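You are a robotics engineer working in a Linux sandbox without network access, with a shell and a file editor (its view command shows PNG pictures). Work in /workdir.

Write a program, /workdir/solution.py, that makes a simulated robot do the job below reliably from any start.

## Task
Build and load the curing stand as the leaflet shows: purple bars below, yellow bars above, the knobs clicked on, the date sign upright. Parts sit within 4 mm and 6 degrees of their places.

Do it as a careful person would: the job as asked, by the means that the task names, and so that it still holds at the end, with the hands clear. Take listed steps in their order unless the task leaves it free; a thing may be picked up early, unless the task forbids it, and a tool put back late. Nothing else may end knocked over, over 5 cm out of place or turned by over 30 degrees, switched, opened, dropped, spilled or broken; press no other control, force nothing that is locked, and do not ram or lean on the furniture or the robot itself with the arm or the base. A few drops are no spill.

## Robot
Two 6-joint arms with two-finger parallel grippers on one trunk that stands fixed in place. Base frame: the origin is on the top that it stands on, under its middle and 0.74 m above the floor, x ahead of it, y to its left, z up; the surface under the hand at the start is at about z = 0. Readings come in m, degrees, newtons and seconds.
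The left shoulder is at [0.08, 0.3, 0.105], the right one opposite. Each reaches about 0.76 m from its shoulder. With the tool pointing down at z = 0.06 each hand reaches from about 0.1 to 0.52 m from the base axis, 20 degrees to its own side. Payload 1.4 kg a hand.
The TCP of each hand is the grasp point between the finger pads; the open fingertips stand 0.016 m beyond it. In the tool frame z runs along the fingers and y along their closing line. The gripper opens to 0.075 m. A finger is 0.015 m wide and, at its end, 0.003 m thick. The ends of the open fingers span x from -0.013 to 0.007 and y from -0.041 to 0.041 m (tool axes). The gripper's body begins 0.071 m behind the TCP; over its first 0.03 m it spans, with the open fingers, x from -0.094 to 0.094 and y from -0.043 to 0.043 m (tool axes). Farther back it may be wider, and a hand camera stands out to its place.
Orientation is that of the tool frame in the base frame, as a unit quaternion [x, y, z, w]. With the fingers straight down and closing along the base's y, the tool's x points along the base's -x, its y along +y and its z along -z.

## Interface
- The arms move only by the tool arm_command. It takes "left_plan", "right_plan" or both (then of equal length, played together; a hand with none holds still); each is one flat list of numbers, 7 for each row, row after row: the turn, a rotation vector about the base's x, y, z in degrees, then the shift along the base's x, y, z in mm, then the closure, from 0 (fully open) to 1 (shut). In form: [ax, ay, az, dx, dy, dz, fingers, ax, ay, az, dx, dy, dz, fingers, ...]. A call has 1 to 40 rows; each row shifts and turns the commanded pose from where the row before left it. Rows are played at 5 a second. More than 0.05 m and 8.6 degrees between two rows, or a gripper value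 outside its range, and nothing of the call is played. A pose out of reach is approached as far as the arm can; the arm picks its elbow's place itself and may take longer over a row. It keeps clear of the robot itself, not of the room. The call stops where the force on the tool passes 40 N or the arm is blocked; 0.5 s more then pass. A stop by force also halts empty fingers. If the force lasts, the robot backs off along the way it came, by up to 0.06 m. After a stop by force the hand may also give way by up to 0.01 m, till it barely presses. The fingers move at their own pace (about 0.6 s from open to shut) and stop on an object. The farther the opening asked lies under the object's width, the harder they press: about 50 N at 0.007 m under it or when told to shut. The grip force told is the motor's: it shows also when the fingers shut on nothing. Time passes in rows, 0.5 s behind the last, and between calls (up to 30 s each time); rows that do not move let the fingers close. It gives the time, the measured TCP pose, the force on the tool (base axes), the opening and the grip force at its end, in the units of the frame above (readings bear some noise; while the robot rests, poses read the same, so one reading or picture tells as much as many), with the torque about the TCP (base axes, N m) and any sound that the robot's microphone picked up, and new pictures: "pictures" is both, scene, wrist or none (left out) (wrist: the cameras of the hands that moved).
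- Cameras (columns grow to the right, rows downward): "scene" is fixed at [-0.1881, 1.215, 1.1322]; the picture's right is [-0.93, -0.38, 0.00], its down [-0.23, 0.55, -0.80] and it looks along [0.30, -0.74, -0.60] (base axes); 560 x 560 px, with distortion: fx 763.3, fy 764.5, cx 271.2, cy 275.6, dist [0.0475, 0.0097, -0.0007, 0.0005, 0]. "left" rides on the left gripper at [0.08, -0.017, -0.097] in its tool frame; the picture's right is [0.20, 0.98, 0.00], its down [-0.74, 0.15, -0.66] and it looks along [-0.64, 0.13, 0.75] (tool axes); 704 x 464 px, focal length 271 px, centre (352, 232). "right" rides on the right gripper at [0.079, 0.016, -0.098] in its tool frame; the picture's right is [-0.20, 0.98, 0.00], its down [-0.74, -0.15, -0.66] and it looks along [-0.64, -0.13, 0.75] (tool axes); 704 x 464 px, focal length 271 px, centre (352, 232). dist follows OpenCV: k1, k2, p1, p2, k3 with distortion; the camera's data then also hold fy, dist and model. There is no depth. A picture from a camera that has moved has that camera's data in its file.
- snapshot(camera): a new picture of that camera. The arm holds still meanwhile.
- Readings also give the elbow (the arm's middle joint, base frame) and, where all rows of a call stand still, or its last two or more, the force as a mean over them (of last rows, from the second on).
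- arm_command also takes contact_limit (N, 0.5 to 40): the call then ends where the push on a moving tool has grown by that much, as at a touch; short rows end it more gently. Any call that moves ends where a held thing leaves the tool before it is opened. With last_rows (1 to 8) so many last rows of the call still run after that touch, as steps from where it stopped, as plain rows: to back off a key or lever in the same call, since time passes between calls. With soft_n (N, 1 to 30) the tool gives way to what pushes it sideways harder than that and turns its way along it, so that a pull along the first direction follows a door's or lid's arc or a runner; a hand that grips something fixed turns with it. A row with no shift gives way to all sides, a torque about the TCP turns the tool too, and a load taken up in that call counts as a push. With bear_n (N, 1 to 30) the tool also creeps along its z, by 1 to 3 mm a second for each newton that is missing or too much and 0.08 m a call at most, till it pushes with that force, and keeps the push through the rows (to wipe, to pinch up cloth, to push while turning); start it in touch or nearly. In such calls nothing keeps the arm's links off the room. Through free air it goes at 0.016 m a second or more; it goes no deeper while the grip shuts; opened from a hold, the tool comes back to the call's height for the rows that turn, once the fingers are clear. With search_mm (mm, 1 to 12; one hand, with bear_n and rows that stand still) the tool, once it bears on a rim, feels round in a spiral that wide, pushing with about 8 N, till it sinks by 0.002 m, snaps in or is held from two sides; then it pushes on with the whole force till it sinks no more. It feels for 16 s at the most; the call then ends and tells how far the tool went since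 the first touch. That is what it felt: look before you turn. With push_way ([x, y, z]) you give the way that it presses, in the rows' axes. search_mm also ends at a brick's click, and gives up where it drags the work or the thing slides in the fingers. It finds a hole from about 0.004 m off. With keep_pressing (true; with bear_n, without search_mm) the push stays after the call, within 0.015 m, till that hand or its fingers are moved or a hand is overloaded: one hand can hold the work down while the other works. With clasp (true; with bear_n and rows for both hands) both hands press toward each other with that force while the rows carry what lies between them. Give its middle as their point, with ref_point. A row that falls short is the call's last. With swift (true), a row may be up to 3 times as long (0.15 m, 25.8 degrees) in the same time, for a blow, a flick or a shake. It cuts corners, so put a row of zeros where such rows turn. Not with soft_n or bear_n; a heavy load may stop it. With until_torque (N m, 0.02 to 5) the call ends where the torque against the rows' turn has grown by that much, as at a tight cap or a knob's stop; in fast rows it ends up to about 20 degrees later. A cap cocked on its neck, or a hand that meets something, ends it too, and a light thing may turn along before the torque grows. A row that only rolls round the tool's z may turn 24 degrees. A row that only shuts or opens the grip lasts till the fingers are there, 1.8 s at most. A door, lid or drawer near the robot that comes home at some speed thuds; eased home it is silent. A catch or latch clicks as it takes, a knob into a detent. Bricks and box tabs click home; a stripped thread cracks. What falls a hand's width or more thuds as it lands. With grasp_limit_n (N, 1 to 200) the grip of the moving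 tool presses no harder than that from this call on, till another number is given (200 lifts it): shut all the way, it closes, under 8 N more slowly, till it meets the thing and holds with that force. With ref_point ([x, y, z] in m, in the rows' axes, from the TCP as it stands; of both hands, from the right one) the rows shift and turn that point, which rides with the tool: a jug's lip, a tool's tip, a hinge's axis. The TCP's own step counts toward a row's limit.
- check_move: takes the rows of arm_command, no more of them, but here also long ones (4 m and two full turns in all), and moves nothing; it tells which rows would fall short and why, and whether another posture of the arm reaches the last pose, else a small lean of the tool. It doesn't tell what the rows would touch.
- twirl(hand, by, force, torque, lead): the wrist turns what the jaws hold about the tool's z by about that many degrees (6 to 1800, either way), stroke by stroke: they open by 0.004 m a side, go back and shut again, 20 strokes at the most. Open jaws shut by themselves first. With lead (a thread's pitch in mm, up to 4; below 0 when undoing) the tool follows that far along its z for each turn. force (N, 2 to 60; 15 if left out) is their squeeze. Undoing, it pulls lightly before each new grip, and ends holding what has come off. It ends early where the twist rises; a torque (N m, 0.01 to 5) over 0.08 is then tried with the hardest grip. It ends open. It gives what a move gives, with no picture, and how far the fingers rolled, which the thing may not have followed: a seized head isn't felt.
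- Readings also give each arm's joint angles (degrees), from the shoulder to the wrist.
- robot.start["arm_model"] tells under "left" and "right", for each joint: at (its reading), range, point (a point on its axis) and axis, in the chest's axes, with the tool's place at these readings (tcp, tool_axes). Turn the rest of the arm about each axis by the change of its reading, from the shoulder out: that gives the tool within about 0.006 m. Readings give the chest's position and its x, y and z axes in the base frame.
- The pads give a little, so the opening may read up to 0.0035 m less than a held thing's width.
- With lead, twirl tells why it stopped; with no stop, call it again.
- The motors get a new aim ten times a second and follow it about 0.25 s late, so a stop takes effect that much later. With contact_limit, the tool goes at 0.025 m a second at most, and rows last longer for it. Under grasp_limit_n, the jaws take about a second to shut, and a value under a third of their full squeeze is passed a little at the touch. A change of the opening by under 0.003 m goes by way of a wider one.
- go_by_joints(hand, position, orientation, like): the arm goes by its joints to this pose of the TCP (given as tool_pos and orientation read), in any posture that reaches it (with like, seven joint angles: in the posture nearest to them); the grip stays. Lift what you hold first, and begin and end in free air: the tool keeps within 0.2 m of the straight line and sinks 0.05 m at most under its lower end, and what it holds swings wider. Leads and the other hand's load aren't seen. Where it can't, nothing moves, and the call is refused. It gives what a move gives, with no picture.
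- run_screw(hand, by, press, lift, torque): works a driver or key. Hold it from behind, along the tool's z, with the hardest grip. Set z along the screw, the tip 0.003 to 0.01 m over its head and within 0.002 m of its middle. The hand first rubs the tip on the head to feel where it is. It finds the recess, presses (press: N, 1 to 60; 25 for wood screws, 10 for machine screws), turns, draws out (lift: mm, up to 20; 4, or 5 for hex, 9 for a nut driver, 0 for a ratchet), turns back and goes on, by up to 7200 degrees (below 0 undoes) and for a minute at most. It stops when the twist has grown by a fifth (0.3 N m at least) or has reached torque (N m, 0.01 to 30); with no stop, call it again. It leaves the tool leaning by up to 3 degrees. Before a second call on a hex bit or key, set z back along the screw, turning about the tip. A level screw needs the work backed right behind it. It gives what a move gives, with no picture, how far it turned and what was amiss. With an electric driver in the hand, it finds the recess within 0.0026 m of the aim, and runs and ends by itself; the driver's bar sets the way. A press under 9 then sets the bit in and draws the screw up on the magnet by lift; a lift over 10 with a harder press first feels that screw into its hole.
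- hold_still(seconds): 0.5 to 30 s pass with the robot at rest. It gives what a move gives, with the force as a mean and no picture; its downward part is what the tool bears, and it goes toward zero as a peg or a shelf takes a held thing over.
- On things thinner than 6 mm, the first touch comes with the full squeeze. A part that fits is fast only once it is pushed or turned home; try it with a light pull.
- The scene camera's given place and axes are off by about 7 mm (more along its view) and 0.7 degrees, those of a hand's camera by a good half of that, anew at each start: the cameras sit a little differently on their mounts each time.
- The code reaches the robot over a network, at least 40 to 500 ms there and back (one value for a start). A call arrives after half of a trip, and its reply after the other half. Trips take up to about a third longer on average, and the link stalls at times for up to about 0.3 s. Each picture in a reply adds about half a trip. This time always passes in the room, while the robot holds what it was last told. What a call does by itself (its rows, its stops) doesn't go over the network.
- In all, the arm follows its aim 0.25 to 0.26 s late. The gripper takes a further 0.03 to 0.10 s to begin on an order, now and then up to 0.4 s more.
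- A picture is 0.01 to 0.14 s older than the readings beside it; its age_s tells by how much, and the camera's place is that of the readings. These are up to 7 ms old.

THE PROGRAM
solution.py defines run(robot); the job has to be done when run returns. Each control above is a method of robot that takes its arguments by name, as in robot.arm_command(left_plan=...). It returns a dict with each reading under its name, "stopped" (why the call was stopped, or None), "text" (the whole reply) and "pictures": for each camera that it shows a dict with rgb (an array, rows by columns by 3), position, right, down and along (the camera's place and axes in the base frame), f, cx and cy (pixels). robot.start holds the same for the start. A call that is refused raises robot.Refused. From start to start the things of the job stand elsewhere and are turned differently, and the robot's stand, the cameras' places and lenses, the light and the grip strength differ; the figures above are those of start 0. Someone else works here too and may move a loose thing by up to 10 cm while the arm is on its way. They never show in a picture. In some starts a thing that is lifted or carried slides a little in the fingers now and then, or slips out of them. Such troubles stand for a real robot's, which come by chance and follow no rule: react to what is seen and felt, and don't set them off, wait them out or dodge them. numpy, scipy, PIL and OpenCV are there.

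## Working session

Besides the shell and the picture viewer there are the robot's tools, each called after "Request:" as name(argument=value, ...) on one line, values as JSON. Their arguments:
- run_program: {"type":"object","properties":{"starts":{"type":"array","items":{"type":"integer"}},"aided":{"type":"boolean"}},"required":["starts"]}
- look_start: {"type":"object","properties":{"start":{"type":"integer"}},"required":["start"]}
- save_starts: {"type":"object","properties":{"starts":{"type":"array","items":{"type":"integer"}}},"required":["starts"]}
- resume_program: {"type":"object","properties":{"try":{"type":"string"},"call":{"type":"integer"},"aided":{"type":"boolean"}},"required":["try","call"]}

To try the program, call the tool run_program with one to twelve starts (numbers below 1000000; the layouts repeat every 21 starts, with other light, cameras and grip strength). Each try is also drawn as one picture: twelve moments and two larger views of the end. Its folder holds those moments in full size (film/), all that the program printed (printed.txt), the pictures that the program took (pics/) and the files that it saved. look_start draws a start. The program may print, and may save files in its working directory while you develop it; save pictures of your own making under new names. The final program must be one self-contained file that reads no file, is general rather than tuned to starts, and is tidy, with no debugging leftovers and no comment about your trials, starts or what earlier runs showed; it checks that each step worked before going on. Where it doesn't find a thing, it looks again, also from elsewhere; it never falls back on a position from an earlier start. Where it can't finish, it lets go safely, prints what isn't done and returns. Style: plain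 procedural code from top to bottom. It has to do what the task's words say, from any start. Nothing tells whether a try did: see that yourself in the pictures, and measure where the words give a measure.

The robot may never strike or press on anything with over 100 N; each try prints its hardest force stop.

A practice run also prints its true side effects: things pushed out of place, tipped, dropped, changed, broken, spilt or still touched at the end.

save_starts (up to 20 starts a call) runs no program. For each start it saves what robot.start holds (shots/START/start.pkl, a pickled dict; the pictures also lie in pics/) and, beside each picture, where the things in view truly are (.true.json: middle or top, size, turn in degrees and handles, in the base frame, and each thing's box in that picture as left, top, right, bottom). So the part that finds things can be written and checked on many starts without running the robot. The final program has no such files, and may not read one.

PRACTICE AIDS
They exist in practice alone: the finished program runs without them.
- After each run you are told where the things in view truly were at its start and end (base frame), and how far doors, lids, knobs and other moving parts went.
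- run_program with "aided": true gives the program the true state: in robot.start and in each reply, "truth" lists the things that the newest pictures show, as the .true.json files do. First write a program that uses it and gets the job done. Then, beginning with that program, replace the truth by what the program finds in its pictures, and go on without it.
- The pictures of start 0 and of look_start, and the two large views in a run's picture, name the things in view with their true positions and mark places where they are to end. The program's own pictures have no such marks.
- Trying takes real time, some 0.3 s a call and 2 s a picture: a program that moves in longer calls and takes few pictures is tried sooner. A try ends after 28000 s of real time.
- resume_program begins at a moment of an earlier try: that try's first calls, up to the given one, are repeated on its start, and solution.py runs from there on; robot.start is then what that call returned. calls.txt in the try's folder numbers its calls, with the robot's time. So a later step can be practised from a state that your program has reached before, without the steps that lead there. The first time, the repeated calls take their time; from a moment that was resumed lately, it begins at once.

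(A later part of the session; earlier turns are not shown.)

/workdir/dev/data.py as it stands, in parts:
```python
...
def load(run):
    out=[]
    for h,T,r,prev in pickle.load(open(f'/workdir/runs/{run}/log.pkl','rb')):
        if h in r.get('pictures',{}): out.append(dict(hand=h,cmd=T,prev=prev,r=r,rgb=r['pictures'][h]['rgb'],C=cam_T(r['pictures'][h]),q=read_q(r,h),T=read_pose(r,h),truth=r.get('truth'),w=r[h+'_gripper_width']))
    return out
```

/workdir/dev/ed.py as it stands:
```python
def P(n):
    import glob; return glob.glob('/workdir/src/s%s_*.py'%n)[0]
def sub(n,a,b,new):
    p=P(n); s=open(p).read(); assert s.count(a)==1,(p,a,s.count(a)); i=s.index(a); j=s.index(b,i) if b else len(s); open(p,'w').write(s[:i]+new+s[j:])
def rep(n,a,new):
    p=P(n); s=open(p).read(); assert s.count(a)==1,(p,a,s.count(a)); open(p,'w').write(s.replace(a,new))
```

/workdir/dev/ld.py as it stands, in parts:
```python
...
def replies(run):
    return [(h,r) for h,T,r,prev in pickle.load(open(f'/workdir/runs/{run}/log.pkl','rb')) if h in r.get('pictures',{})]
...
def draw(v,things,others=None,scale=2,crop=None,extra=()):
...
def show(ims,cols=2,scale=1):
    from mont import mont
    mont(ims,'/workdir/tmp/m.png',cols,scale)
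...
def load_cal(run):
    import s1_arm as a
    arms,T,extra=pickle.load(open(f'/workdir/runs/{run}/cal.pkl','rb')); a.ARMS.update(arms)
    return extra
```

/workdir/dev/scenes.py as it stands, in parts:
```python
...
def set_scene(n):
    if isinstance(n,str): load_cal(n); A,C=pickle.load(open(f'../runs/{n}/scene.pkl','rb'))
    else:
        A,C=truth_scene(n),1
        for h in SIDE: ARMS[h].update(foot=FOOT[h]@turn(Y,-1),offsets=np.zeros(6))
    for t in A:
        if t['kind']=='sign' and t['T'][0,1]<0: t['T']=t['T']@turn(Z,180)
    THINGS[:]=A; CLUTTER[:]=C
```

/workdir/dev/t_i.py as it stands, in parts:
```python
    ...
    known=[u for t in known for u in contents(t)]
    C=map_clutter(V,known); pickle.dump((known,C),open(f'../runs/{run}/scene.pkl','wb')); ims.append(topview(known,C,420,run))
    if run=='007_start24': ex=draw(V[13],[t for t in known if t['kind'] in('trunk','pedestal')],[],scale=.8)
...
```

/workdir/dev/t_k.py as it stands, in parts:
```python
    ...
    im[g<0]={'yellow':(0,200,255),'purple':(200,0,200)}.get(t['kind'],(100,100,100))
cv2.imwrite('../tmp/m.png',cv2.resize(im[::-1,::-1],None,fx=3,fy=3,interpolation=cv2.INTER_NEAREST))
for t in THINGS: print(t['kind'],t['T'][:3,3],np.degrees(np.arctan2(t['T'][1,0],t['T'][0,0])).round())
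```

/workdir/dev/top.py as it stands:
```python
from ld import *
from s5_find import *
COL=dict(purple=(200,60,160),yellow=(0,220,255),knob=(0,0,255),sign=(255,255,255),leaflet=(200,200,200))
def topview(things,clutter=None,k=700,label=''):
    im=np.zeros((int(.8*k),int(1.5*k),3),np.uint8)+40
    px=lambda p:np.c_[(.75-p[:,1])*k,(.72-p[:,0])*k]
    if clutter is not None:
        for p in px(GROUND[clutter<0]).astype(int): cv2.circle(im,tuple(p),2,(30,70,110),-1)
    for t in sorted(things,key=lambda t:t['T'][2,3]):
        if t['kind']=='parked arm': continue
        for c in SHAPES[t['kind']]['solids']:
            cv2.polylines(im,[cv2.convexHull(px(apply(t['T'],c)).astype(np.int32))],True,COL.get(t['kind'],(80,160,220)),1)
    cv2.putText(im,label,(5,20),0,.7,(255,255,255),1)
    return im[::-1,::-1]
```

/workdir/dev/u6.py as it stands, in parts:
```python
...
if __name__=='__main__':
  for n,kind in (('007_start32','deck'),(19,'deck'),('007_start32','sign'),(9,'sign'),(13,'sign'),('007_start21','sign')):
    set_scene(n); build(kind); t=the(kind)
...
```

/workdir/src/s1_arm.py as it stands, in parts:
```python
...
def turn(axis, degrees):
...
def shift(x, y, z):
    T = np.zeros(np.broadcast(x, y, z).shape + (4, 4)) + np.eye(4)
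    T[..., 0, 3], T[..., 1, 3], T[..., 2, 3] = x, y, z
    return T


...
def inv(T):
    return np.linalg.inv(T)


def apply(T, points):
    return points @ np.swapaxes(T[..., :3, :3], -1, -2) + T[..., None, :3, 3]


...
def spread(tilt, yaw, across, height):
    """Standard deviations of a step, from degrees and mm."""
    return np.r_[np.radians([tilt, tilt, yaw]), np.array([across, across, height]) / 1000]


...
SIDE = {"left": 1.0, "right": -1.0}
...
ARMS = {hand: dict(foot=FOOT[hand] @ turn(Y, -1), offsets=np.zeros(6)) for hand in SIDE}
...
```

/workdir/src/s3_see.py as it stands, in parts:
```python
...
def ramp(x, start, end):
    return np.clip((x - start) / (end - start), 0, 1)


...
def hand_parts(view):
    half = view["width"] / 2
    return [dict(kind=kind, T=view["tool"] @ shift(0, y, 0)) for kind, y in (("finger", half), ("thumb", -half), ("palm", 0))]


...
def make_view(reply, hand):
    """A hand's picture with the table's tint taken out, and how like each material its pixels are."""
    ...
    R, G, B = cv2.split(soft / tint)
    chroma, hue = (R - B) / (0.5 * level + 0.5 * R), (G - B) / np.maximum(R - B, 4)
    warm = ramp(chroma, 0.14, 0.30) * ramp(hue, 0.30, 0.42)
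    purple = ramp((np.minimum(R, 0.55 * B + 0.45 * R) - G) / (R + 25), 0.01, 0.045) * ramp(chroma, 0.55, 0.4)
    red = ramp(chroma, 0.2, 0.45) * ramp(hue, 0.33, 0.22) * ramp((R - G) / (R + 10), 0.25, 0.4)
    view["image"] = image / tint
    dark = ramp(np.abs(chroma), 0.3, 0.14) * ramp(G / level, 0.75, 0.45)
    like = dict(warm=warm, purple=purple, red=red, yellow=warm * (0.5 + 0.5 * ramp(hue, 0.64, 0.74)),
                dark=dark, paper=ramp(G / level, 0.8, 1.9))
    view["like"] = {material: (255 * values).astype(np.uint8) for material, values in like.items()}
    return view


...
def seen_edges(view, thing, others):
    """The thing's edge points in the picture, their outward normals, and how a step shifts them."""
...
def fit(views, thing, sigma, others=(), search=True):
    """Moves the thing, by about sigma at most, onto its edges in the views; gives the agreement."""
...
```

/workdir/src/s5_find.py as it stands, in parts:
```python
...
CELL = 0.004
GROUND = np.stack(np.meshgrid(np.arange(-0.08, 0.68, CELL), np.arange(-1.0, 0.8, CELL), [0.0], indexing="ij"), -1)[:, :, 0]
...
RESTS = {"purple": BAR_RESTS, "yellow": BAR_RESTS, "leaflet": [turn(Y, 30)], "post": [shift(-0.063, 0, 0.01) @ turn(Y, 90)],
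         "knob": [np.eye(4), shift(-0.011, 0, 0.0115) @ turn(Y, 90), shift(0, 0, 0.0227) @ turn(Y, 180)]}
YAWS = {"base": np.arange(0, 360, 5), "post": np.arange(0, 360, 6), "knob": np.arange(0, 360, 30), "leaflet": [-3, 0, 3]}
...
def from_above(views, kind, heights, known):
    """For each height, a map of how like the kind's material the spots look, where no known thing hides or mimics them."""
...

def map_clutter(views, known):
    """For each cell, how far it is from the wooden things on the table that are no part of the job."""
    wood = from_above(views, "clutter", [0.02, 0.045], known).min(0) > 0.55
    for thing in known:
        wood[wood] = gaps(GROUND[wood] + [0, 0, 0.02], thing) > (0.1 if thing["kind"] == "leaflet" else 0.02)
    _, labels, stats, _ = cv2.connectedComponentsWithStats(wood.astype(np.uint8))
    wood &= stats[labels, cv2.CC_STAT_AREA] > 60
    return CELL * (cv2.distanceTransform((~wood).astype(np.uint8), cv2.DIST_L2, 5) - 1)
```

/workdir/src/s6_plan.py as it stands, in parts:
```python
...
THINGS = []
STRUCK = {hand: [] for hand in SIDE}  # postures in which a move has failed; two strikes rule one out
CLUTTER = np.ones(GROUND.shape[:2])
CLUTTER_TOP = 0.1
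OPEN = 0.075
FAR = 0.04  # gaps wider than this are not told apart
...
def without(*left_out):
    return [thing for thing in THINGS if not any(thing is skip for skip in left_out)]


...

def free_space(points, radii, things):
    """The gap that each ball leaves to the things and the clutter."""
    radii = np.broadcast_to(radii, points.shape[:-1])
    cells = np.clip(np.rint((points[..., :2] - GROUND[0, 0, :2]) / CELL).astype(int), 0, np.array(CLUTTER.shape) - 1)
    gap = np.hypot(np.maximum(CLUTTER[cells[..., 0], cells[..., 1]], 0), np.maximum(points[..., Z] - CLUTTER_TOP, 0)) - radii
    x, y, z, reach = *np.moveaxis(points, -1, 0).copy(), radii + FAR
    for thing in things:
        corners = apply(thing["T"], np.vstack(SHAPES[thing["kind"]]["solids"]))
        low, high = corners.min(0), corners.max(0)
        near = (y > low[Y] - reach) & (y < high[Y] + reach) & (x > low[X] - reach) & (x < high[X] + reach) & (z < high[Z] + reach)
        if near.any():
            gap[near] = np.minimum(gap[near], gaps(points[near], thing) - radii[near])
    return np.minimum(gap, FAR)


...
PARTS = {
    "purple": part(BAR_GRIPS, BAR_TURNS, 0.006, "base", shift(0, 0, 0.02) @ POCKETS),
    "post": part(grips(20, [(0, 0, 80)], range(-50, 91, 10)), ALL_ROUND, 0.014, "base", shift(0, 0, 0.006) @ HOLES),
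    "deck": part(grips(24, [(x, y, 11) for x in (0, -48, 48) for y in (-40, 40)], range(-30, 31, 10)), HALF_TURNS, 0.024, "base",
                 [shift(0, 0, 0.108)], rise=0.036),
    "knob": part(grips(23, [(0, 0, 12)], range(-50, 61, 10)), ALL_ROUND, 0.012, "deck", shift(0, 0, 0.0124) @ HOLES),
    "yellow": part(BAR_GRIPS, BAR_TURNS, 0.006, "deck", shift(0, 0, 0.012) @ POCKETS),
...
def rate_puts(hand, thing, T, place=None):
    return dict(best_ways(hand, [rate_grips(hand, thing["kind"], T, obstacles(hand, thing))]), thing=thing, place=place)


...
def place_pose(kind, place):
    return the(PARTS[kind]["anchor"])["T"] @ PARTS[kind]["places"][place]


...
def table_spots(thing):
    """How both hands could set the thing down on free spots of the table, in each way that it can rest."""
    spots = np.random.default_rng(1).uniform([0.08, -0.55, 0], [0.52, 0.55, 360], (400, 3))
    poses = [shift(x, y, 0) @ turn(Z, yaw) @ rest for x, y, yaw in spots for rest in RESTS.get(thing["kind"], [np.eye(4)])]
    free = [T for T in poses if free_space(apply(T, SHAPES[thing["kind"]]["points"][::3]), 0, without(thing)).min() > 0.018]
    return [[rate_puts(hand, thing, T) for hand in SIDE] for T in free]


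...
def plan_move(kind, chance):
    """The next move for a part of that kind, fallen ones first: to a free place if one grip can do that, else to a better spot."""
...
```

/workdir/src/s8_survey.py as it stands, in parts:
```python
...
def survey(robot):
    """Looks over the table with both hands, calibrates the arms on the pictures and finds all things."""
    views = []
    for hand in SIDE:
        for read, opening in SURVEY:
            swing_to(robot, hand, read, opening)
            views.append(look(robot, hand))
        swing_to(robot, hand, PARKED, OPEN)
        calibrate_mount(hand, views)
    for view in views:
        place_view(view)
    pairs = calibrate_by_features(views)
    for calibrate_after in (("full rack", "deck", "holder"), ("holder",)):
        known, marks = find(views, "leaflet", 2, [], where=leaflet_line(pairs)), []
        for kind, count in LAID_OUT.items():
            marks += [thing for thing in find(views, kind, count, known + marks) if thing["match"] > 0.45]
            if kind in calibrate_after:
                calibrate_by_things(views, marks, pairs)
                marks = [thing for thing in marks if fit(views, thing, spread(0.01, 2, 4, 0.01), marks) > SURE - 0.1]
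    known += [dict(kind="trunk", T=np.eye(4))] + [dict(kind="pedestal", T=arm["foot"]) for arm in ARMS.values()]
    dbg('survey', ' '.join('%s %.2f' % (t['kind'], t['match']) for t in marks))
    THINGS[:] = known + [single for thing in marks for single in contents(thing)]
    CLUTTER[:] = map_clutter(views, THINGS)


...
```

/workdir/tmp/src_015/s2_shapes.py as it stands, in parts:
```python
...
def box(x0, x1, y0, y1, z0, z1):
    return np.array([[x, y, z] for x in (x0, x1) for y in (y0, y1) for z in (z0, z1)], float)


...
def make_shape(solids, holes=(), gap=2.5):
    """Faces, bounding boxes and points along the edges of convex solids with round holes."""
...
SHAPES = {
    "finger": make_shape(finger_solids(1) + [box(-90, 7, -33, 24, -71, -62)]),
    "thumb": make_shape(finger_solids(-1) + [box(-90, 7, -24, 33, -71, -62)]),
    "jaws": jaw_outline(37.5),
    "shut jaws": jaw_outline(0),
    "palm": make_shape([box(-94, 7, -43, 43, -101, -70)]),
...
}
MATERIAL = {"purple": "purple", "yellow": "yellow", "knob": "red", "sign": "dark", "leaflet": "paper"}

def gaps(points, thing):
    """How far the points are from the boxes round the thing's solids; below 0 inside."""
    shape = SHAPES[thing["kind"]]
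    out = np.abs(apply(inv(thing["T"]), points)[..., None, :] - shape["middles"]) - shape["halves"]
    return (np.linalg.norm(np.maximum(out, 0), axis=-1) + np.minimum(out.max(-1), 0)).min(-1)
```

View /workdir/tmp/m.png

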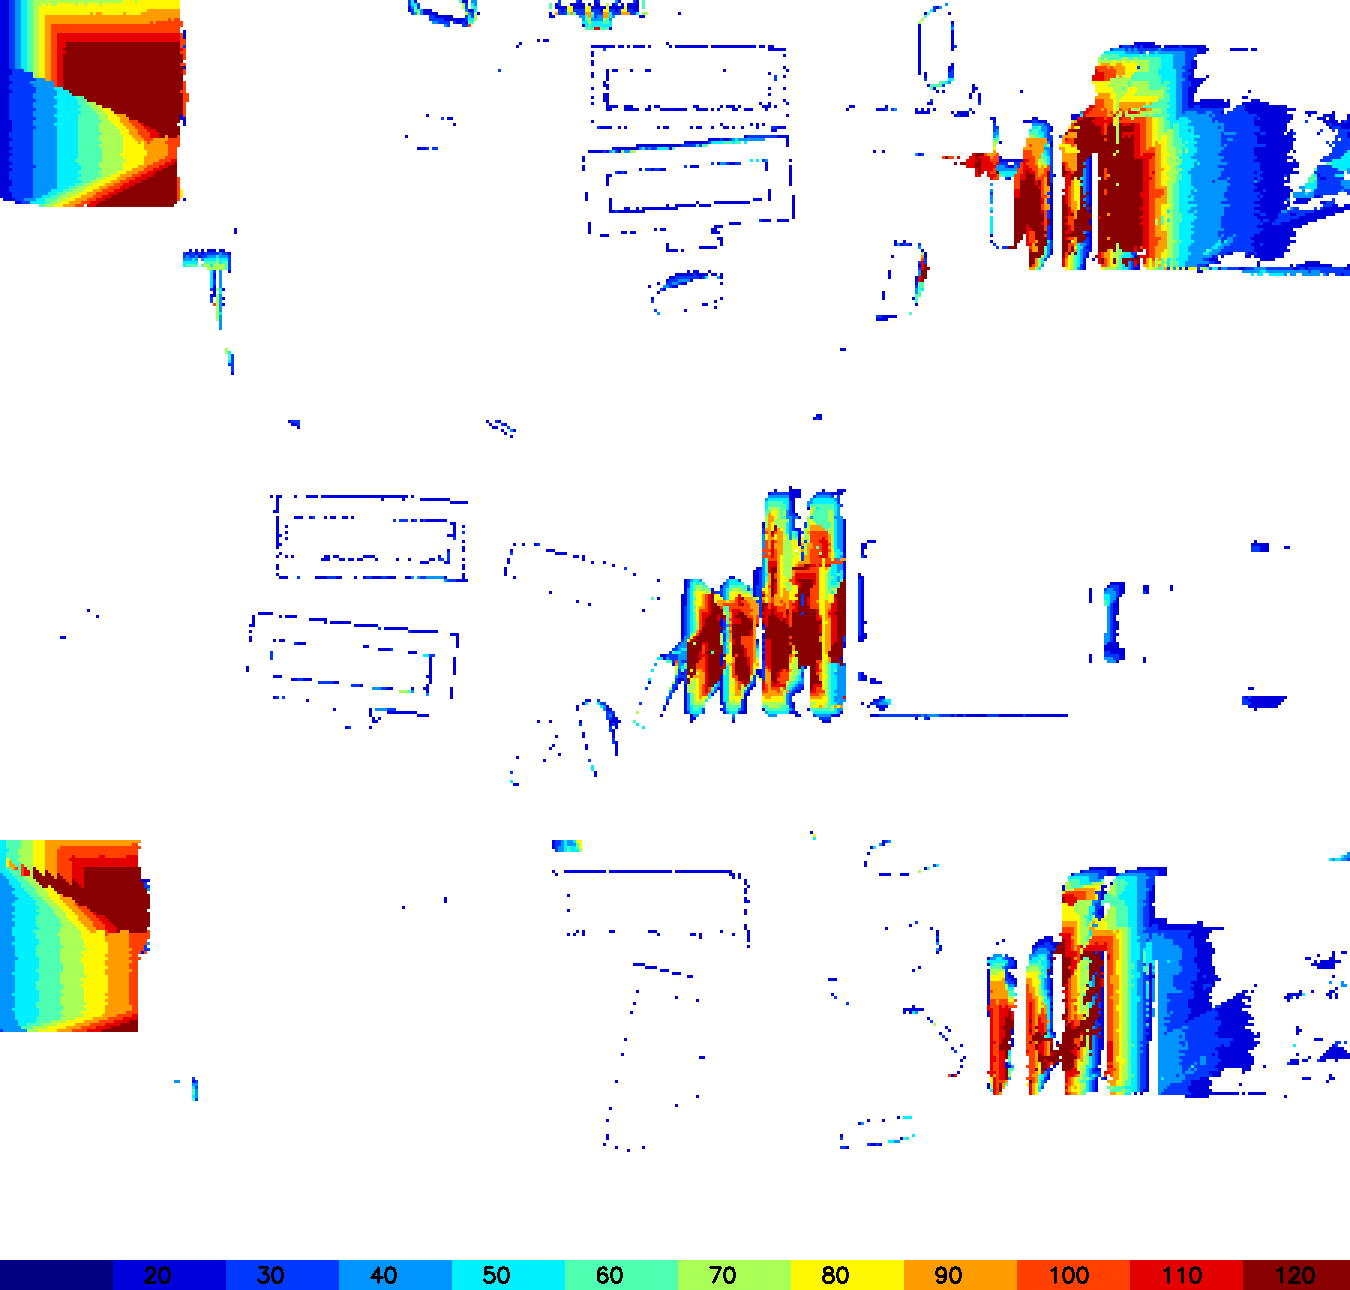

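```bash
cd /workdir/dev; cat > t_m.py <<'E'
from scenes import *
run='007_start32'
R=replies(run); load_cal(run)
A,C=pickle.load(open(f'../runs/{run}/scene.pkl','rb'))
V=[make_view(r,h) for h,r in R]
res=[]
for y0 in (-0.14,-0.185):
  for hgt in (30,40,50,60,70,80,90):
    for th in (12,16):
      for ln in (170,185):
        SHAPES['wall']=make_shape([box(-ln/2,ln/2,-th/2,th/2,0,hgt)])
        t=dict(kind='wall',T=shift(0.255,y0,0)); m=fit(V,t,spread(.01,2,12,.01),A); res.append((m,y0,hgt,th,ln,t['T'][:2,3],t['T']))
res.sort(key=lambda r:-r[0])
for r in res[:10]: print(r[:6])
m,y0,hgt,th,ln,_,T=res[0]; SHAPES['wall']=make_shape([box(-ln/2,ln/2,-th/2,th/2,0,hgt)]); t=dict(kind='wall',T=T)
ims=[draw(v,[t],scale=1) for v in V if len(seen_edges(v,t,hand_parts(v))['uv'])>120]
show(ims[:4],2)
E
python t_m.py
```

```text
(np.float64(0.8178683962805733), -0.14, 50, 12, 170, array([ 0.25, -0.13]))
(np.float64(0.7901190391390375), -0.185, 50, 12, 170, array([ 0.26, -0.18]))
(np.float64(0.7622737125669178), -0.14, 50, 12, 185, array([ 0.26, -0.13]))
(np.float64(0.7305769394774316), -0.185, 50, 12, 185, array([ 0.25, -0.18]))
(np.float64(0.6847378864501777), -0.14, 40, 16, 170, array([ 0.26, -0.13]))
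(np.float64(0.6598476899016159), -0.14, 40, 16, 185, array([ 0.25, -0.13]))
(np.float64(0.6287833924512656), -0.185, 40, 16, 170, array([ 0.26, -0.18]))
(np.float64(0.6193930292267291), -0.185, 60, 12, 170, array([ 0.26, -0.18]))
(np.float64(0.5966595573329188), -0.185, 70, 12, 170, array([ 0.26, -0.18]))
(np.float64(0.5858591735730396), -0.185, 40, 12, 170, array([ 0.26, -0.18]))
```

View /workdir/tmp/m.png

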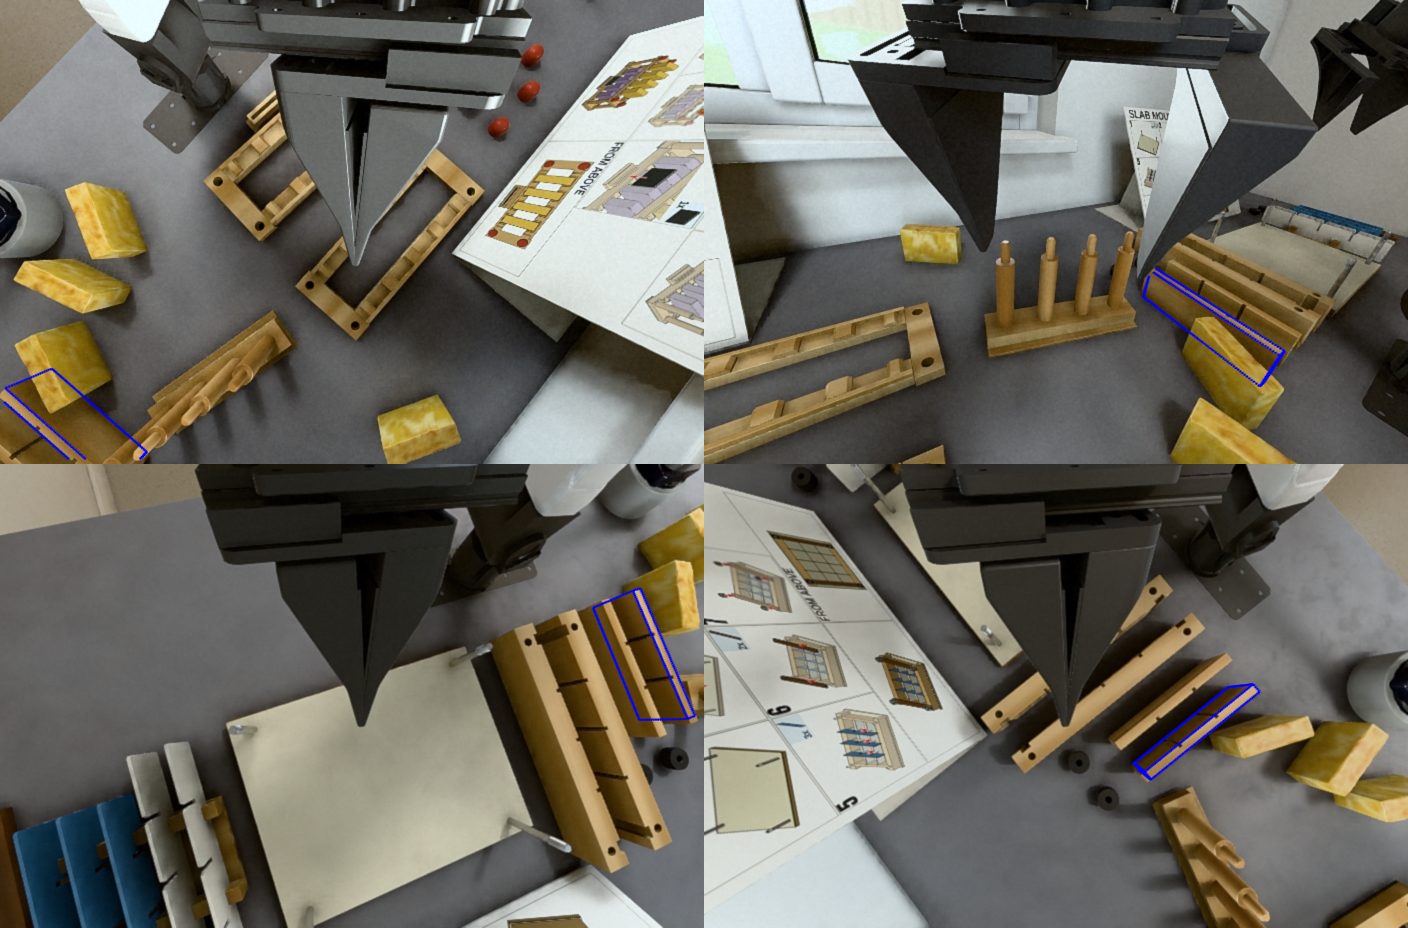

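```bash
cd /workdir/dev; cat > e1.py <<'E'
from ed import *
rep(3,'''                dark=dark, paper=ramp(G / level, 0.8, 1.9))''','''                dark=dark, paper=ramp(G / level, 0.8, 1.9))
    like["not table"] = np.max([ramp(np.abs(chroma), 0.06, 0.16), ramp(G / level, 0.55, 0.35), ramp(G / level, 1.25, 1.55)], 0)''')
rep(2,'''"sign": "dark", "leaflet": "paper"}''','''"sign": "dark", "leaflet": "paper", "litter": "not table"}''')
sub(5,'def map_clutter',None,'''def map_patches(views, kind, heights, least, known):
    """For each cell, how far it is from the patches of that kind, of so many cells at least, that are no part of the job."""
    patch = from_above(views, kind, heights, known).min(0) > 0.55
    for thing in known:
        patch[patch] = gaps(GROUND[patch] + [0, 0, 0.02], thing) > (0.1 if thing["kind"] == "leaflet" else 0.02)
    _, labels, stats, _ = cv2.connectedComponentsWithStats(patch.astype(np.uint8))
    patch &= stats[labels, cv2.CC_STAT_AREA] > least
    return CELL * (cv2.distanceTransform((~patch).astype(np.uint8), cv2.DIST_L2, 5) - 1)
''')
rep(6,'''CLUTTER = np.ones(GROUND.shape[:2])
CLUTTER_TOP = 0.1
''','''CLUTTER, LITTER = np.ones((2,) + GROUND.shape[:2])  # distances from other work's wooden parts, and from all that is not bare table
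CLUTTER_TOP = 0.06
''')
rep(6,'''def free_space(points, radii, things):
    """The gap that each ball leaves to the things and the clutter."""
    radii = np.broadcast_to(radii, points.shape[:-1])
    cells = np.clip(np.rint((points[..., :2] - GROUND[0, 0, :2]) / CELL).astype(int), 0, np.array(CLUTTER.shape) - 1)
    gap = np.hypot(np.maximum(CLUTTER[cells[..., 0], cells[..., 1]], 0), np.maximum(points[..., Z] - CLUTTER_TOP, 0)) - radii
''','''def map_table(views):
    CLUTTER[:] = map_patches(views, "clutter", [0.02, 0.045], 60, THINGS)
    LITTER[:] = map_patches(views, "litter", [0.003, 0.012], 12, THINGS)


def under(chart, points):
    cells = np.clip(np.rint((points[..., :2] - GROUND[0, 0, :2]) / CELL).astype(int), 0, np.array(chart.shape) - 1)
    return chart[cells[..., 0], cells[..., 1]]


def free_space(points, radii, things):
    """The gap that each ball leaves to the things and the clutter."""
    radii = np.broadcast_to(radii, points.shape[:-1])
    gap = np.hypot(np.maximum(under(CLUTTER, points), 0), np.maximum(points[..., Z] - CLUTTER_TOP, 0)) - radii
''')
rep(6,'''    free = [T for T in poses if free_space(apply(T, SHAPES[thing["kind"]]["points"][::3]), 0, without(thing)).min() > 0.018]
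    return [[rate_puts(hand, thing, T) for hand in SIDE] for T in free]
''','''    points = apply(np.array(poses), SHAPES[thing["kind"]]["points"][::3])
    free = (free_space(points, 0, without(thing)).min(1) > 0.018) & (under(LITTER, points).min(1) > 0.04)
    return [[rate_puts(hand, thing, T) for hand in SIDE] for T in np.array(poses)[free]]
''')
s=open(P(8)).read().replace('CLUTTER[:] = map_clutter(views, THINGS)','map_table(views)'); open(P(8),'w').write(s)
E
python e1.py; cat > t_m.py <<'E'
from scenes import *
ims=[]
for run in SURV:
    R=replies(run); load_cal(run)
    A,C=pickle.load(open(f'../runs/{run}/scene.pkl','rb')); THINGS[:]=A
    V=[make_view(r,h) for h,r in R]; map_table(V)
    pickle.dump(LITTER,open(f'../runs/{run}/litter.pkl','wb'))
    im=np.zeros(GROUND.shape[:2]+(3,),np.uint8)+255
    im[LITTER<=0]=(255,160,0); im[CLUTTER<=0]=(0,0,255)
    for t in THINGS:
        g=np.min([gaps((GROUND+[0,0,z]).reshape(-1,3),t) for z in (.005,.03)],0).reshape(GROUND.shape[:2])
        im[g<0]={'yellow':(0,200,255),'purple':(200,0,200)}.get(t['kind'],(100,100,100))
    ims.append(cv2.resize(im[::-1,::-1],None,fx=1.5,fy=1.5,interpolation=cv2.INTER_NEAREST))
cv2.imwrite('../tmp/m.png',np.vstack([np.hstack(ims[i:i+2]) for i in range(0,8,2)]))
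E
python t_m.py
```

```text
(no output)
```

View /workdir/tmp/m.png

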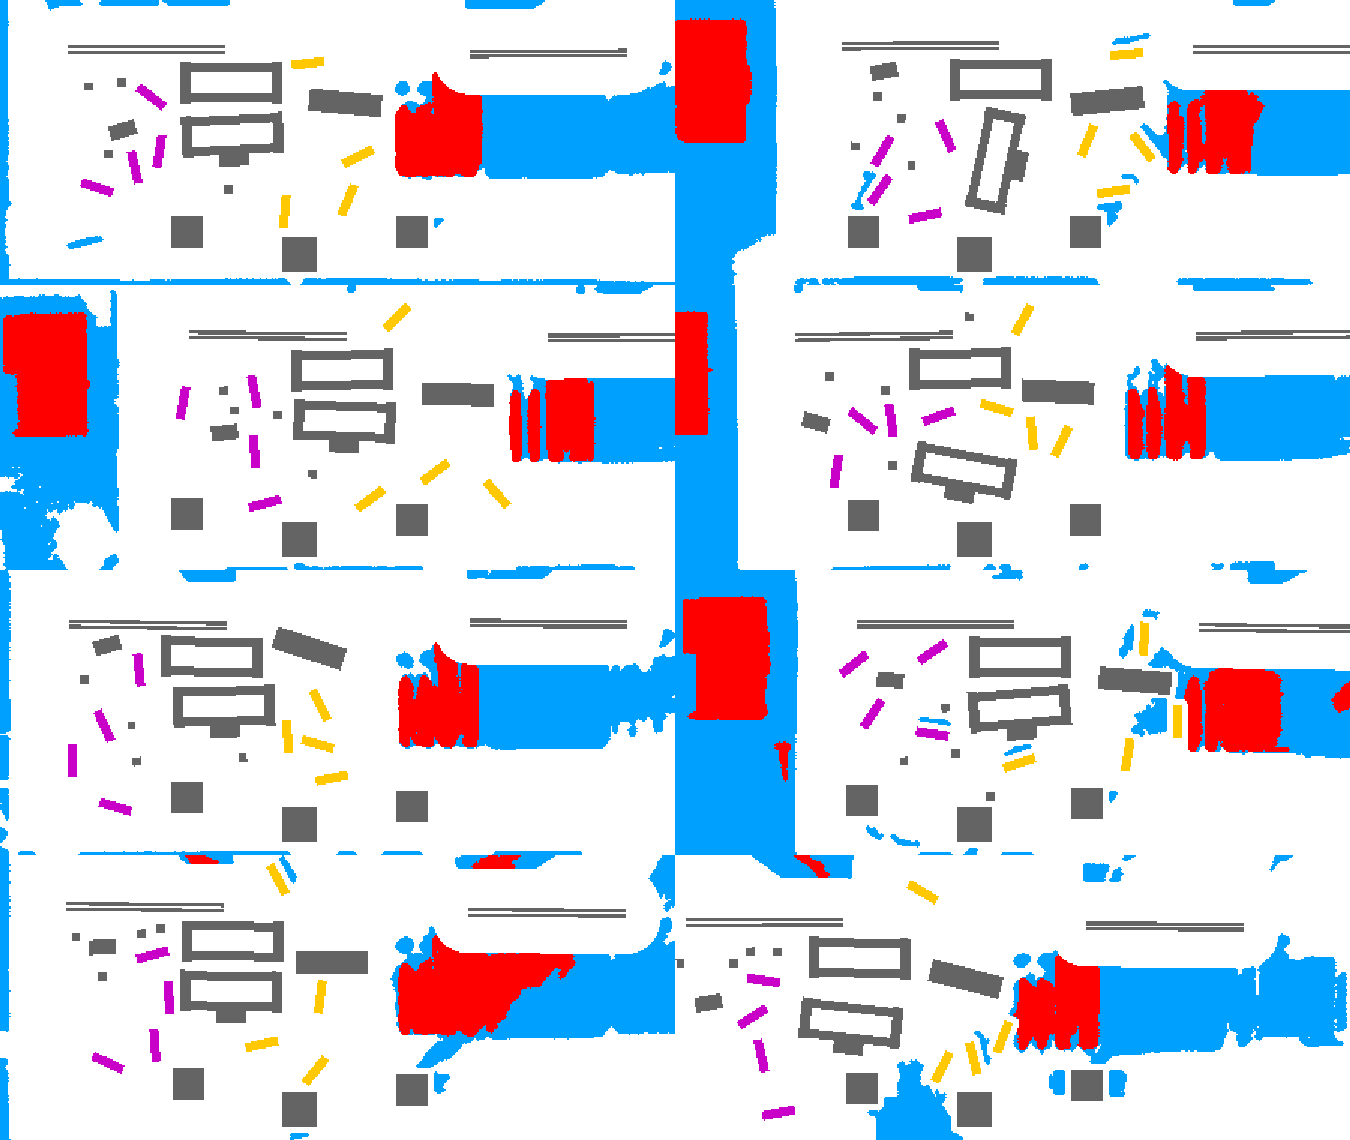

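```bash
cd /workdir/dev; python - <<'E'
from ed import *
rep(6,'(under(LITTER, points).min(1) > 0.04)','(under(LITTER, points).min(1) > 0.025)')
s=open('scenes.py').read()
s=s.replace("THINGS[:]=A; CLUTTER[:]=C","THINGS[:]=A; CLUTTER[:]=C; LITTER[:]=pickle.load(open(f'../runs/{n}/litter.pkl','rb')) if isinstance(n,str) else 1")
open('scenes.py','w').write(s)
E
export OMP_NUM_THREADS=1 OPENBLAS_NUM_THREADS=1; (timeout 550 python t_j.py 0 > ../tmp/j0.txt 2>&1 &); timeout 550 python t_j.py 1 > ../tmp/j1.txt 2>&1; sleep 5; cat ../tmp/j0.txt ../tmp/j1.txt | grep start
cat > t_n.py <<'E'
# a part lies anywhere in some rest: can it be brought to its place?
from scenes import *
import time,sys
MOUNT=shift(0.08,0,-0.097)
rng=np.random.default_rng(int(sys.argv[1]))
for n in SURV[int(sys.argv[1])::2]:
  for kind,rest in (('purple',1),('purple',2),('post',0),('knob',1),('knob',2),('yellow',1)):
    set_scene(n)
    for h in SIDE: ARMS[h].setdefault('mount',MOUNT)
    for k in PARTS:
        L=[t for t in THINGS if t['kind']==k]
        for p,t in enumerate(L[:len(PARTS[k]['places'])]):
            if k==kind and p==3: thing=t; break
            t.update(T=place_pose(k,p),place=p)
        if k==kind: break
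    while True:
        T=shift(rng.uniform(.12,.45),rng.uniform(-.35,.4),0)@turn(Z,rng.uniform(0,360))@RESTS[kind][rest]
        P=apply(T,SHAPES[kind]['points'])
        if free_space(P,0,without(thing)).min()>0.004 and under(LITTER,P).min()>0: break
    thing['T']=T; t0=time.time(); msg=[]
    for _ in range(6):
        try: m=plan_move(kind,0)
        except RuntimeError as e: msg.append('X'); break
        thing['T']=m['put']@inv(PARTS[kind]['grips'][m['grip']])
        msg.append('%s%d:%.0f->%s z%.0f'%(m['hand'][0],m['grip'],m['rating'],m['place'] if m['place'] is not None else thing['T'][:2,3],thing['T'][2,2]))
        if m['place'] is not None: break
    print(n,kind,rest,T[:2,3],'%.0fs'%(time.time()-t0),' | '.join(msg),flush=True)
E
(timeout 500 python t_n.py 0 > ../tmp/j0.txt 2>&1 &); timeout 500 python t_n.py 1 > ../tmp/j1.txt 2>&1; sleep 5; cat ../tmp/j0.txt ../tmp/j1.txt
```

```text
006_start2 [0.32 0.18] 5s deck l5:15.3; sign l4:15.1
007_start22 [ 0.32 -0.12] 7s deck r8:15.5; sign l5:14.6
007_start25 [0.32 0.2 ] 5s deck l2:15.0; sign l4:14.3
007_start29 [0.31 0.18] 5s deck l2:15.5; yellow l4:10.5; sign l5:14.9
007_start21 [ 0.25 -0.06] 5s purple r21:10.3; deck r6:15.1; sign l38:11.5
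007_start24 [0.18 0.03] 6s deck l4:15.5; yellow l26:6.9; sign l5:14.0
007_start26 [ 0.31 -0.12] 5s deck r8:15.5; sign l5:14.5
007_start32 [0.23 0.33] 15s deck l4:14.8; knob relay[0.39 0.78]15; yellow l21:8.8; sign relay[0.28 0.71]15 l24:13.5
006_start2 purple 1 [0.18 0.3 ] 0s X
006_start2 purple 2 [ 0.22 -0.03] 0s l24:13->3 z1
006_start2 post 0 [ 0.37 -0.14] 0s l0:15->3 z1
006_start2 knob 1 [0.15 0.29] 0s X
006_start2 knob 2 [0.2  0.31] 0s X
006_start2 yellow 1 [ 0.25 -0.2 ] 12s r30:15->[ 0.24 -0.06] z0 | l34:15->[0.21 0.51] z-0 | l21:14->3 z1
007_start22 purple 1 [0.19 0.36] 3s l29:15->[0.1  0.03] z-0 | r21:14->3 z1
007_start22 purple 2 [0.15 0.12] 0s r21:14->3 z1
007_start22 post 0 [0.33 0.37] 0s X
007_start22 knob 1 [0.25 0.12] 0s l11:13->3 z1
007_start22 knob 2 [ 0.43 -0.  ] 0s X
007_start22 yellow 1 [ 0.43 -0.26] 7s r29:14->[ 0.45 -0.41] z-0 | r21:14->3 z1
007_start25 purple 1 [0.13 0.2 ] 4s l48:13->[0.09 0.19] z-0 | l29:15->[0.36 0.49] z0 | l21:14->3 z1
007_start25 purple 2 [0.13 0.19] 0s l21:12->3 z1
007_start25 post 0 [ 0.3  -0.22] 1s r14:15->[ 0.15 -0.31] z0 | r12:15->3 z1
007_start25 knob 1 [ 0.41 -0.19] 0s X
007_start25 knob 2 [0.22 0.09] 0s X
007_start25 yellow 1 [ 0.12 -0.08] 6s l29:15->[0.36 0.49] z0 | l21:14->3 z1
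007_start29 purple 1 [0.28 0.38] 3s l29:14->[0.22 0.49] z-0 | l12:13->3 z1
007_start29 purple 2 [ 0.22 -0.15] 3s l27:14->[0.27 0.41] z0 | l12:13->3 z1
007_start29 post 0 [0.31 0.36] 0s X
007_start29 knob 1 [ 0.32 -0.2 ] 0s l11:13->3 z1
007_start29 knob 2 [0.44 0.09] 0s X
007_start29 yellow 1 [0.18 0.15] 6s l29:14->[0.36 0.49] z0 | l21:14->3 z1
007_start21 purple 1 [0.13 0.22] 3s l29:14->[0.39 0.41] z0 | l21:14->3 z1
007_start21 purple 2 [ 0.27 -0.25] 0s r21:14->3 z1
007_start21 post 0 [ 0.15 -0.22] 0s r12:12->3 z1
007_start21 knob 1 [ 0.3  -0.26] 0s X
007_start21 knob 2 [0.38 0.11] 0s X
007_start21 yellow 1 [0.14 0.13] 14s r50:13->[ 0.1  -0.47] z-0 | r29:15->[ 0.5  -0.34] z0 | r21:14->3 z1
007_start24 purple 1 [0.29 0.03] 6s r42:12->[ 0.11 -0.49] z-0 | r0:15->[ 0.09 -0.48] z1 | r3:16->3 z1
007_start24 purple 2 [0.17 0.26] 3s l21:15->[0.21 0.5 ] z1 | l3:16->3 z1
007_start24 post 0 [ 0.14 -0.24] 0s r12:12->3 z1
007_start24 knob 1 [0.42 0.31] 15s l0:14->[ 0.51 -0.12] z0 | r11:13->3 z1
007_start24 knob 2 [ 0.21 -0.34] 0s X
007_start24 yellow 1 [0.36 0.28] 8s l29:14->[0.2  0.51] z0 | l25:12->3 z1
007_start26 purple 1 [0.19 0.13] 3s r33:14->[ 0.11 -0.49] z-0 | r13:12->3 z1
007_start26 purple 2 [0.13 0.16] 0s r24:14->3 z1
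007_start26 post 0 [0.2  0.08] 0s l0:12->3 z1
007_start26 knob 1 [0.37 0.14] 0s l0:14->3 z1
007_start26 knob 2 [0.41 0.12] 0s X
007_start26 yellow 1 [ 0.45 -0.17] 6s r29:14->[ 0.31 -0.35] z0 | r21:14->3 z1
007_start32 purple 1 [0.26 0.15] 3s l52:12->[0.12 0.45] z0 | l26:13->[0.24 0.05] z1 | l3:15->3 z1
007_start32 purple 2 [0.31 0.28] 1s l0:14->[0.14 0.53] z1 | l3:16->3 z1
007_start32 post 0 [ 0.28 -0.06] 0s X
007_start32 knob 1 [0.44 0.24] 0s l11:12->3 z1
007_start32 knob 2 [ 0.44 -0.05] 0s X
007_start32 yellow 1 [0.33 0.17] 7s l31:15->[0.37 0.21] z-0 | r34:15->[0.28 0.11] z0 | l6:13->3 z1
```

```bash
cd /workdir/dev; python - <<'E'
from ed import *
rep(6,'range(-50, 91, 10)','range(-90, 91, 10)')
rep(6,'range(-50, 61, 10)','range(-140, 141, 10)')
E
export OMP_NUM_THREADS=1 OPENBLAS_NUM_THREADS=1; sed -i "s/for kind,rest in (.*$/for kind,rest in (('post',0),('knob',1),('knob',2)):/" t_n.py
(timeout 500 python t_n.py 0 > ../tmp/j0.txt 2>&1 &); timeout 500 python t_n.py 1 > ../tmp/j1.txt 2>&1; sleep 15; cat ../tmp/j0.txt ../tmp/j1.txt
```

```text
006_start2 post 0 [0.24 0.31] 0s X
006_start2 knob 1 [ 0.21 -0.03] 0s r21:14->3 z1
006_start2 knob 2 [0.16 0.15] 21s X
007_start22 post 0 [0.48 0.22] 0s l16:15->3 z1
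007_start22 knob 1 [0.36 0.03] 0s r21:12->3 z1
007_start22 knob 2 [0.28 0.32] 23s X
007_start25 post 0 [ 0.46 -0.14] 1s r0:16->[ 0.16 -0.42] z0 | r16:15->3 z1
007_start25 knob 1 [0.15 0.29] 0s X
007_start25 knob 2 [0.2  0.31] 18s X
007_start29 post 0 [ 0.2  -0.24] 0s r16:15->3 z1
007_start29 knob 1 [ 0.32 -0.12] 0s l21:10->3 z1
007_start29 knob 2 [0.19 0.36] 17s X
007_start21 post 0 [0.19 0.23] 1s l0:13->[0.5  0.18] z0 | r4:14->3 z1
007_start21 knob 1 [0.23 0.23] 0s l19:13->3 z1
007_start21 knob 2 [ 0.27 -0.25] 27s X
007_start24 post 0 [0.29 0.1 ] 1s l18:15->[0.18 0.29] z0 | l14:15->3 z1
007_start24 knob 1 [0.17 0.27] 23s l2:14->[0.16 0.34] z-0 | l19:13->3 z1
007_start24 knob 2 [ 0.18 -0.29] 23s X
007_start26 post 0 [0.47 0.3 ] 0s l4:15->3 z1
007_start26 knob 1 [ 0.22 -0.34] 19s r6:15->[ 0.11 -0.43] z0 | r20:15->3 z1
007_start26 knob 2 [0.36 0.28] 20s X
007_start32 post 0 [0.17 0.19] 0s l16:14->3 z1
007_start32 knob 1 [ 0.45 -0.24] 14s r6:14->[0.25 0.04] z0 | l9:13->3 z1
007_start32 knob 2 [ 0.42 -0.03] 15s X
```

```bash
cd /workdir/dev; python - <<'E'
from ed import *
rep(6,'range(-140, 141, 10)','range(-90, 91, 10)')
rep(5,''', shift(-0.011, 0, 0.0115) @ turn(Y, 90), shift(0, 0, 0.0227) @ turn(Y, 180)]}''',''', shift(-0.011, 0, 0.0115) @ turn(Y, 90)]}''')
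E
grep -n -i "trouble\|stopped\|found\|gone" ../runs/015_start{43,51,53,55,44,45,60}/printed.txt | cut -c1-220 | awk -F: '{c[$1]++; if (c[$1]<=9) print}'
```

```text
../runs/015_start43/printed.txt:183:Trouble: the post part does not go in
../runs/015_start43/printed.txt:403:Trouble: the left arm was stopped: a pose is out of reach
../runs/015_start43/printed.txt:445:Trouble: the left arm was stopped: a pose is out of reach
../runs/015_start43/printed.txt:450:Trouble: the left arm was stopped: a pose is out of reach
../runs/015_start43/printed.txt:455:Trouble: the left arm was stopped: a pose is out of reach
../runs/015_start43/printed.txt:460:Trouble: the left arm was stopped: a pose is out of reach
../runs/015_start43/printed.txt:465:Trouble: the left arm was stopped: a pose is out of reach
../runs/015_start43/printed.txt:470:Trouble: the left arm was stopped: a pose is out of reach
../runs/015_start51/printed.txt:3:[88]   gone deck [ 345.29 -936.7    -0.  ] 0.45 1588
../runs/015_start51/printed.txt:4:[88]   found deck [ 446.55 -223.43    0.01] [ 0. -0.  1.] 0.83 5075
../runs/015_start51/printed.txt:5:[88]   found yellow [ 609.64 -398.83   29.6 ] [0. 0. 1.] 0.92 609
../runs/015_start51/printed.txt:361:  [555] stopped: stopped in row 30 (right hand): the held thing left the tool; the commanded pose is now the measured one
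../runs/015_start51/printed.txt:362:Trouble: the right arm was stopped: stopped in row 30 (right hand): the held thing left the tool; the commanded pose is now the measured one
../runs/015_start51/printed.txt:364:[597]   gone yellow [ 340.4  -321.11  247.76] 0.06 182
../runs/015_start51/printed.txt:365:[597]   found yellow [ 320.09 -492.2    12.2 ] [ 0.15 -0.99  0.  ] 0.88 378
../runs/015_start51/printed.txt:411:  [665] stopped: stopped in row 25 (right hand): the arm was blocked (forearm on something outside); the commanded pose is now the measured one
../runs/015_start51/printed.txt:412:Trouble: the right arm was stopped: stopped in row 25 (right hand): the arm was blocked (forearm on something outside); the commanded pose is now the measured one
../runs/015_start53/printed.txt:8:  [56] stopped: stopped in row 13 (left hand): the held thing left the tool; the commanded pose is now the measured one
../runs/015_start53/printed.txt:9:Trouble: the left arm was stopped: stopped in row 13 (left hand): the held thing left the tool; the commanded pose is now the measured one
../runs/015_start53/printed.txt:11:[103]   gone purple [267.47 575.25 116.49] 0.23 614
../runs/015_start53/printed.txt:12:[103]   gone holder [284.84 708.45  -0.  ] 0.31 568
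../runs/015_start53/printed.txt:13:[103]   found purple [290.57 626.98  12.2 ] [0.87 0.49 0.  ] 0.61 720
../runs/015_start53/printed.txt:14:[103]   found holder [ 270.13 -685.86   -0.  ] [-0. -0.  1.] 0.45 1081
../runs/015_start53/printed.txt:68:Trouble: no loose purple part is in sight
../runs/015_start53/printed.txt:70:[221]   gone sign [286.43 710.85   8.09] 0.49 349
../runs/015_start53/printed.txt:71:[221]   found purple [287.61 623.74  12.2 ] [0.88 0.47 0.  ] 0.53 400
../runs/015_start55/printed.txt:47:  [109] stopped: stopped in row 17 (left hand): the held thing left the tool; the commanded pose is now the measured one
../runs/015_start55/printed.txt:48:Trouble: the left arm was stopped: stopped in row 17 (left hand): the held thing left the tool; the commanded pose is now the measured one
../runs/015_start55/printed.txt:50:[156]   gone purple [439.29 150.12 185.32] 0.01 712
../runs/015_start55/printed.txt:51:[156]   found purple [444.27 210.85  12.2 ] [ 1.    0.01 -0.  ] 0.74 571
../runs/015_start55/printed.txt:257:Trouble: the right arm was stopped: a pose is out of reach
../runs/015_start55/printed.txt:259:[500]   gone knob [100.13 165.12   0.19] 0.00 182
../runs/015_start55/printed.txt:260:[500]   found knob [ 56.73 137.03   0.  ] [0. 0. 1.] 0.99 182
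../runs/015_start45/printed.txt:282:Trouble: the left arm was stopped: a pose is out of reach
```

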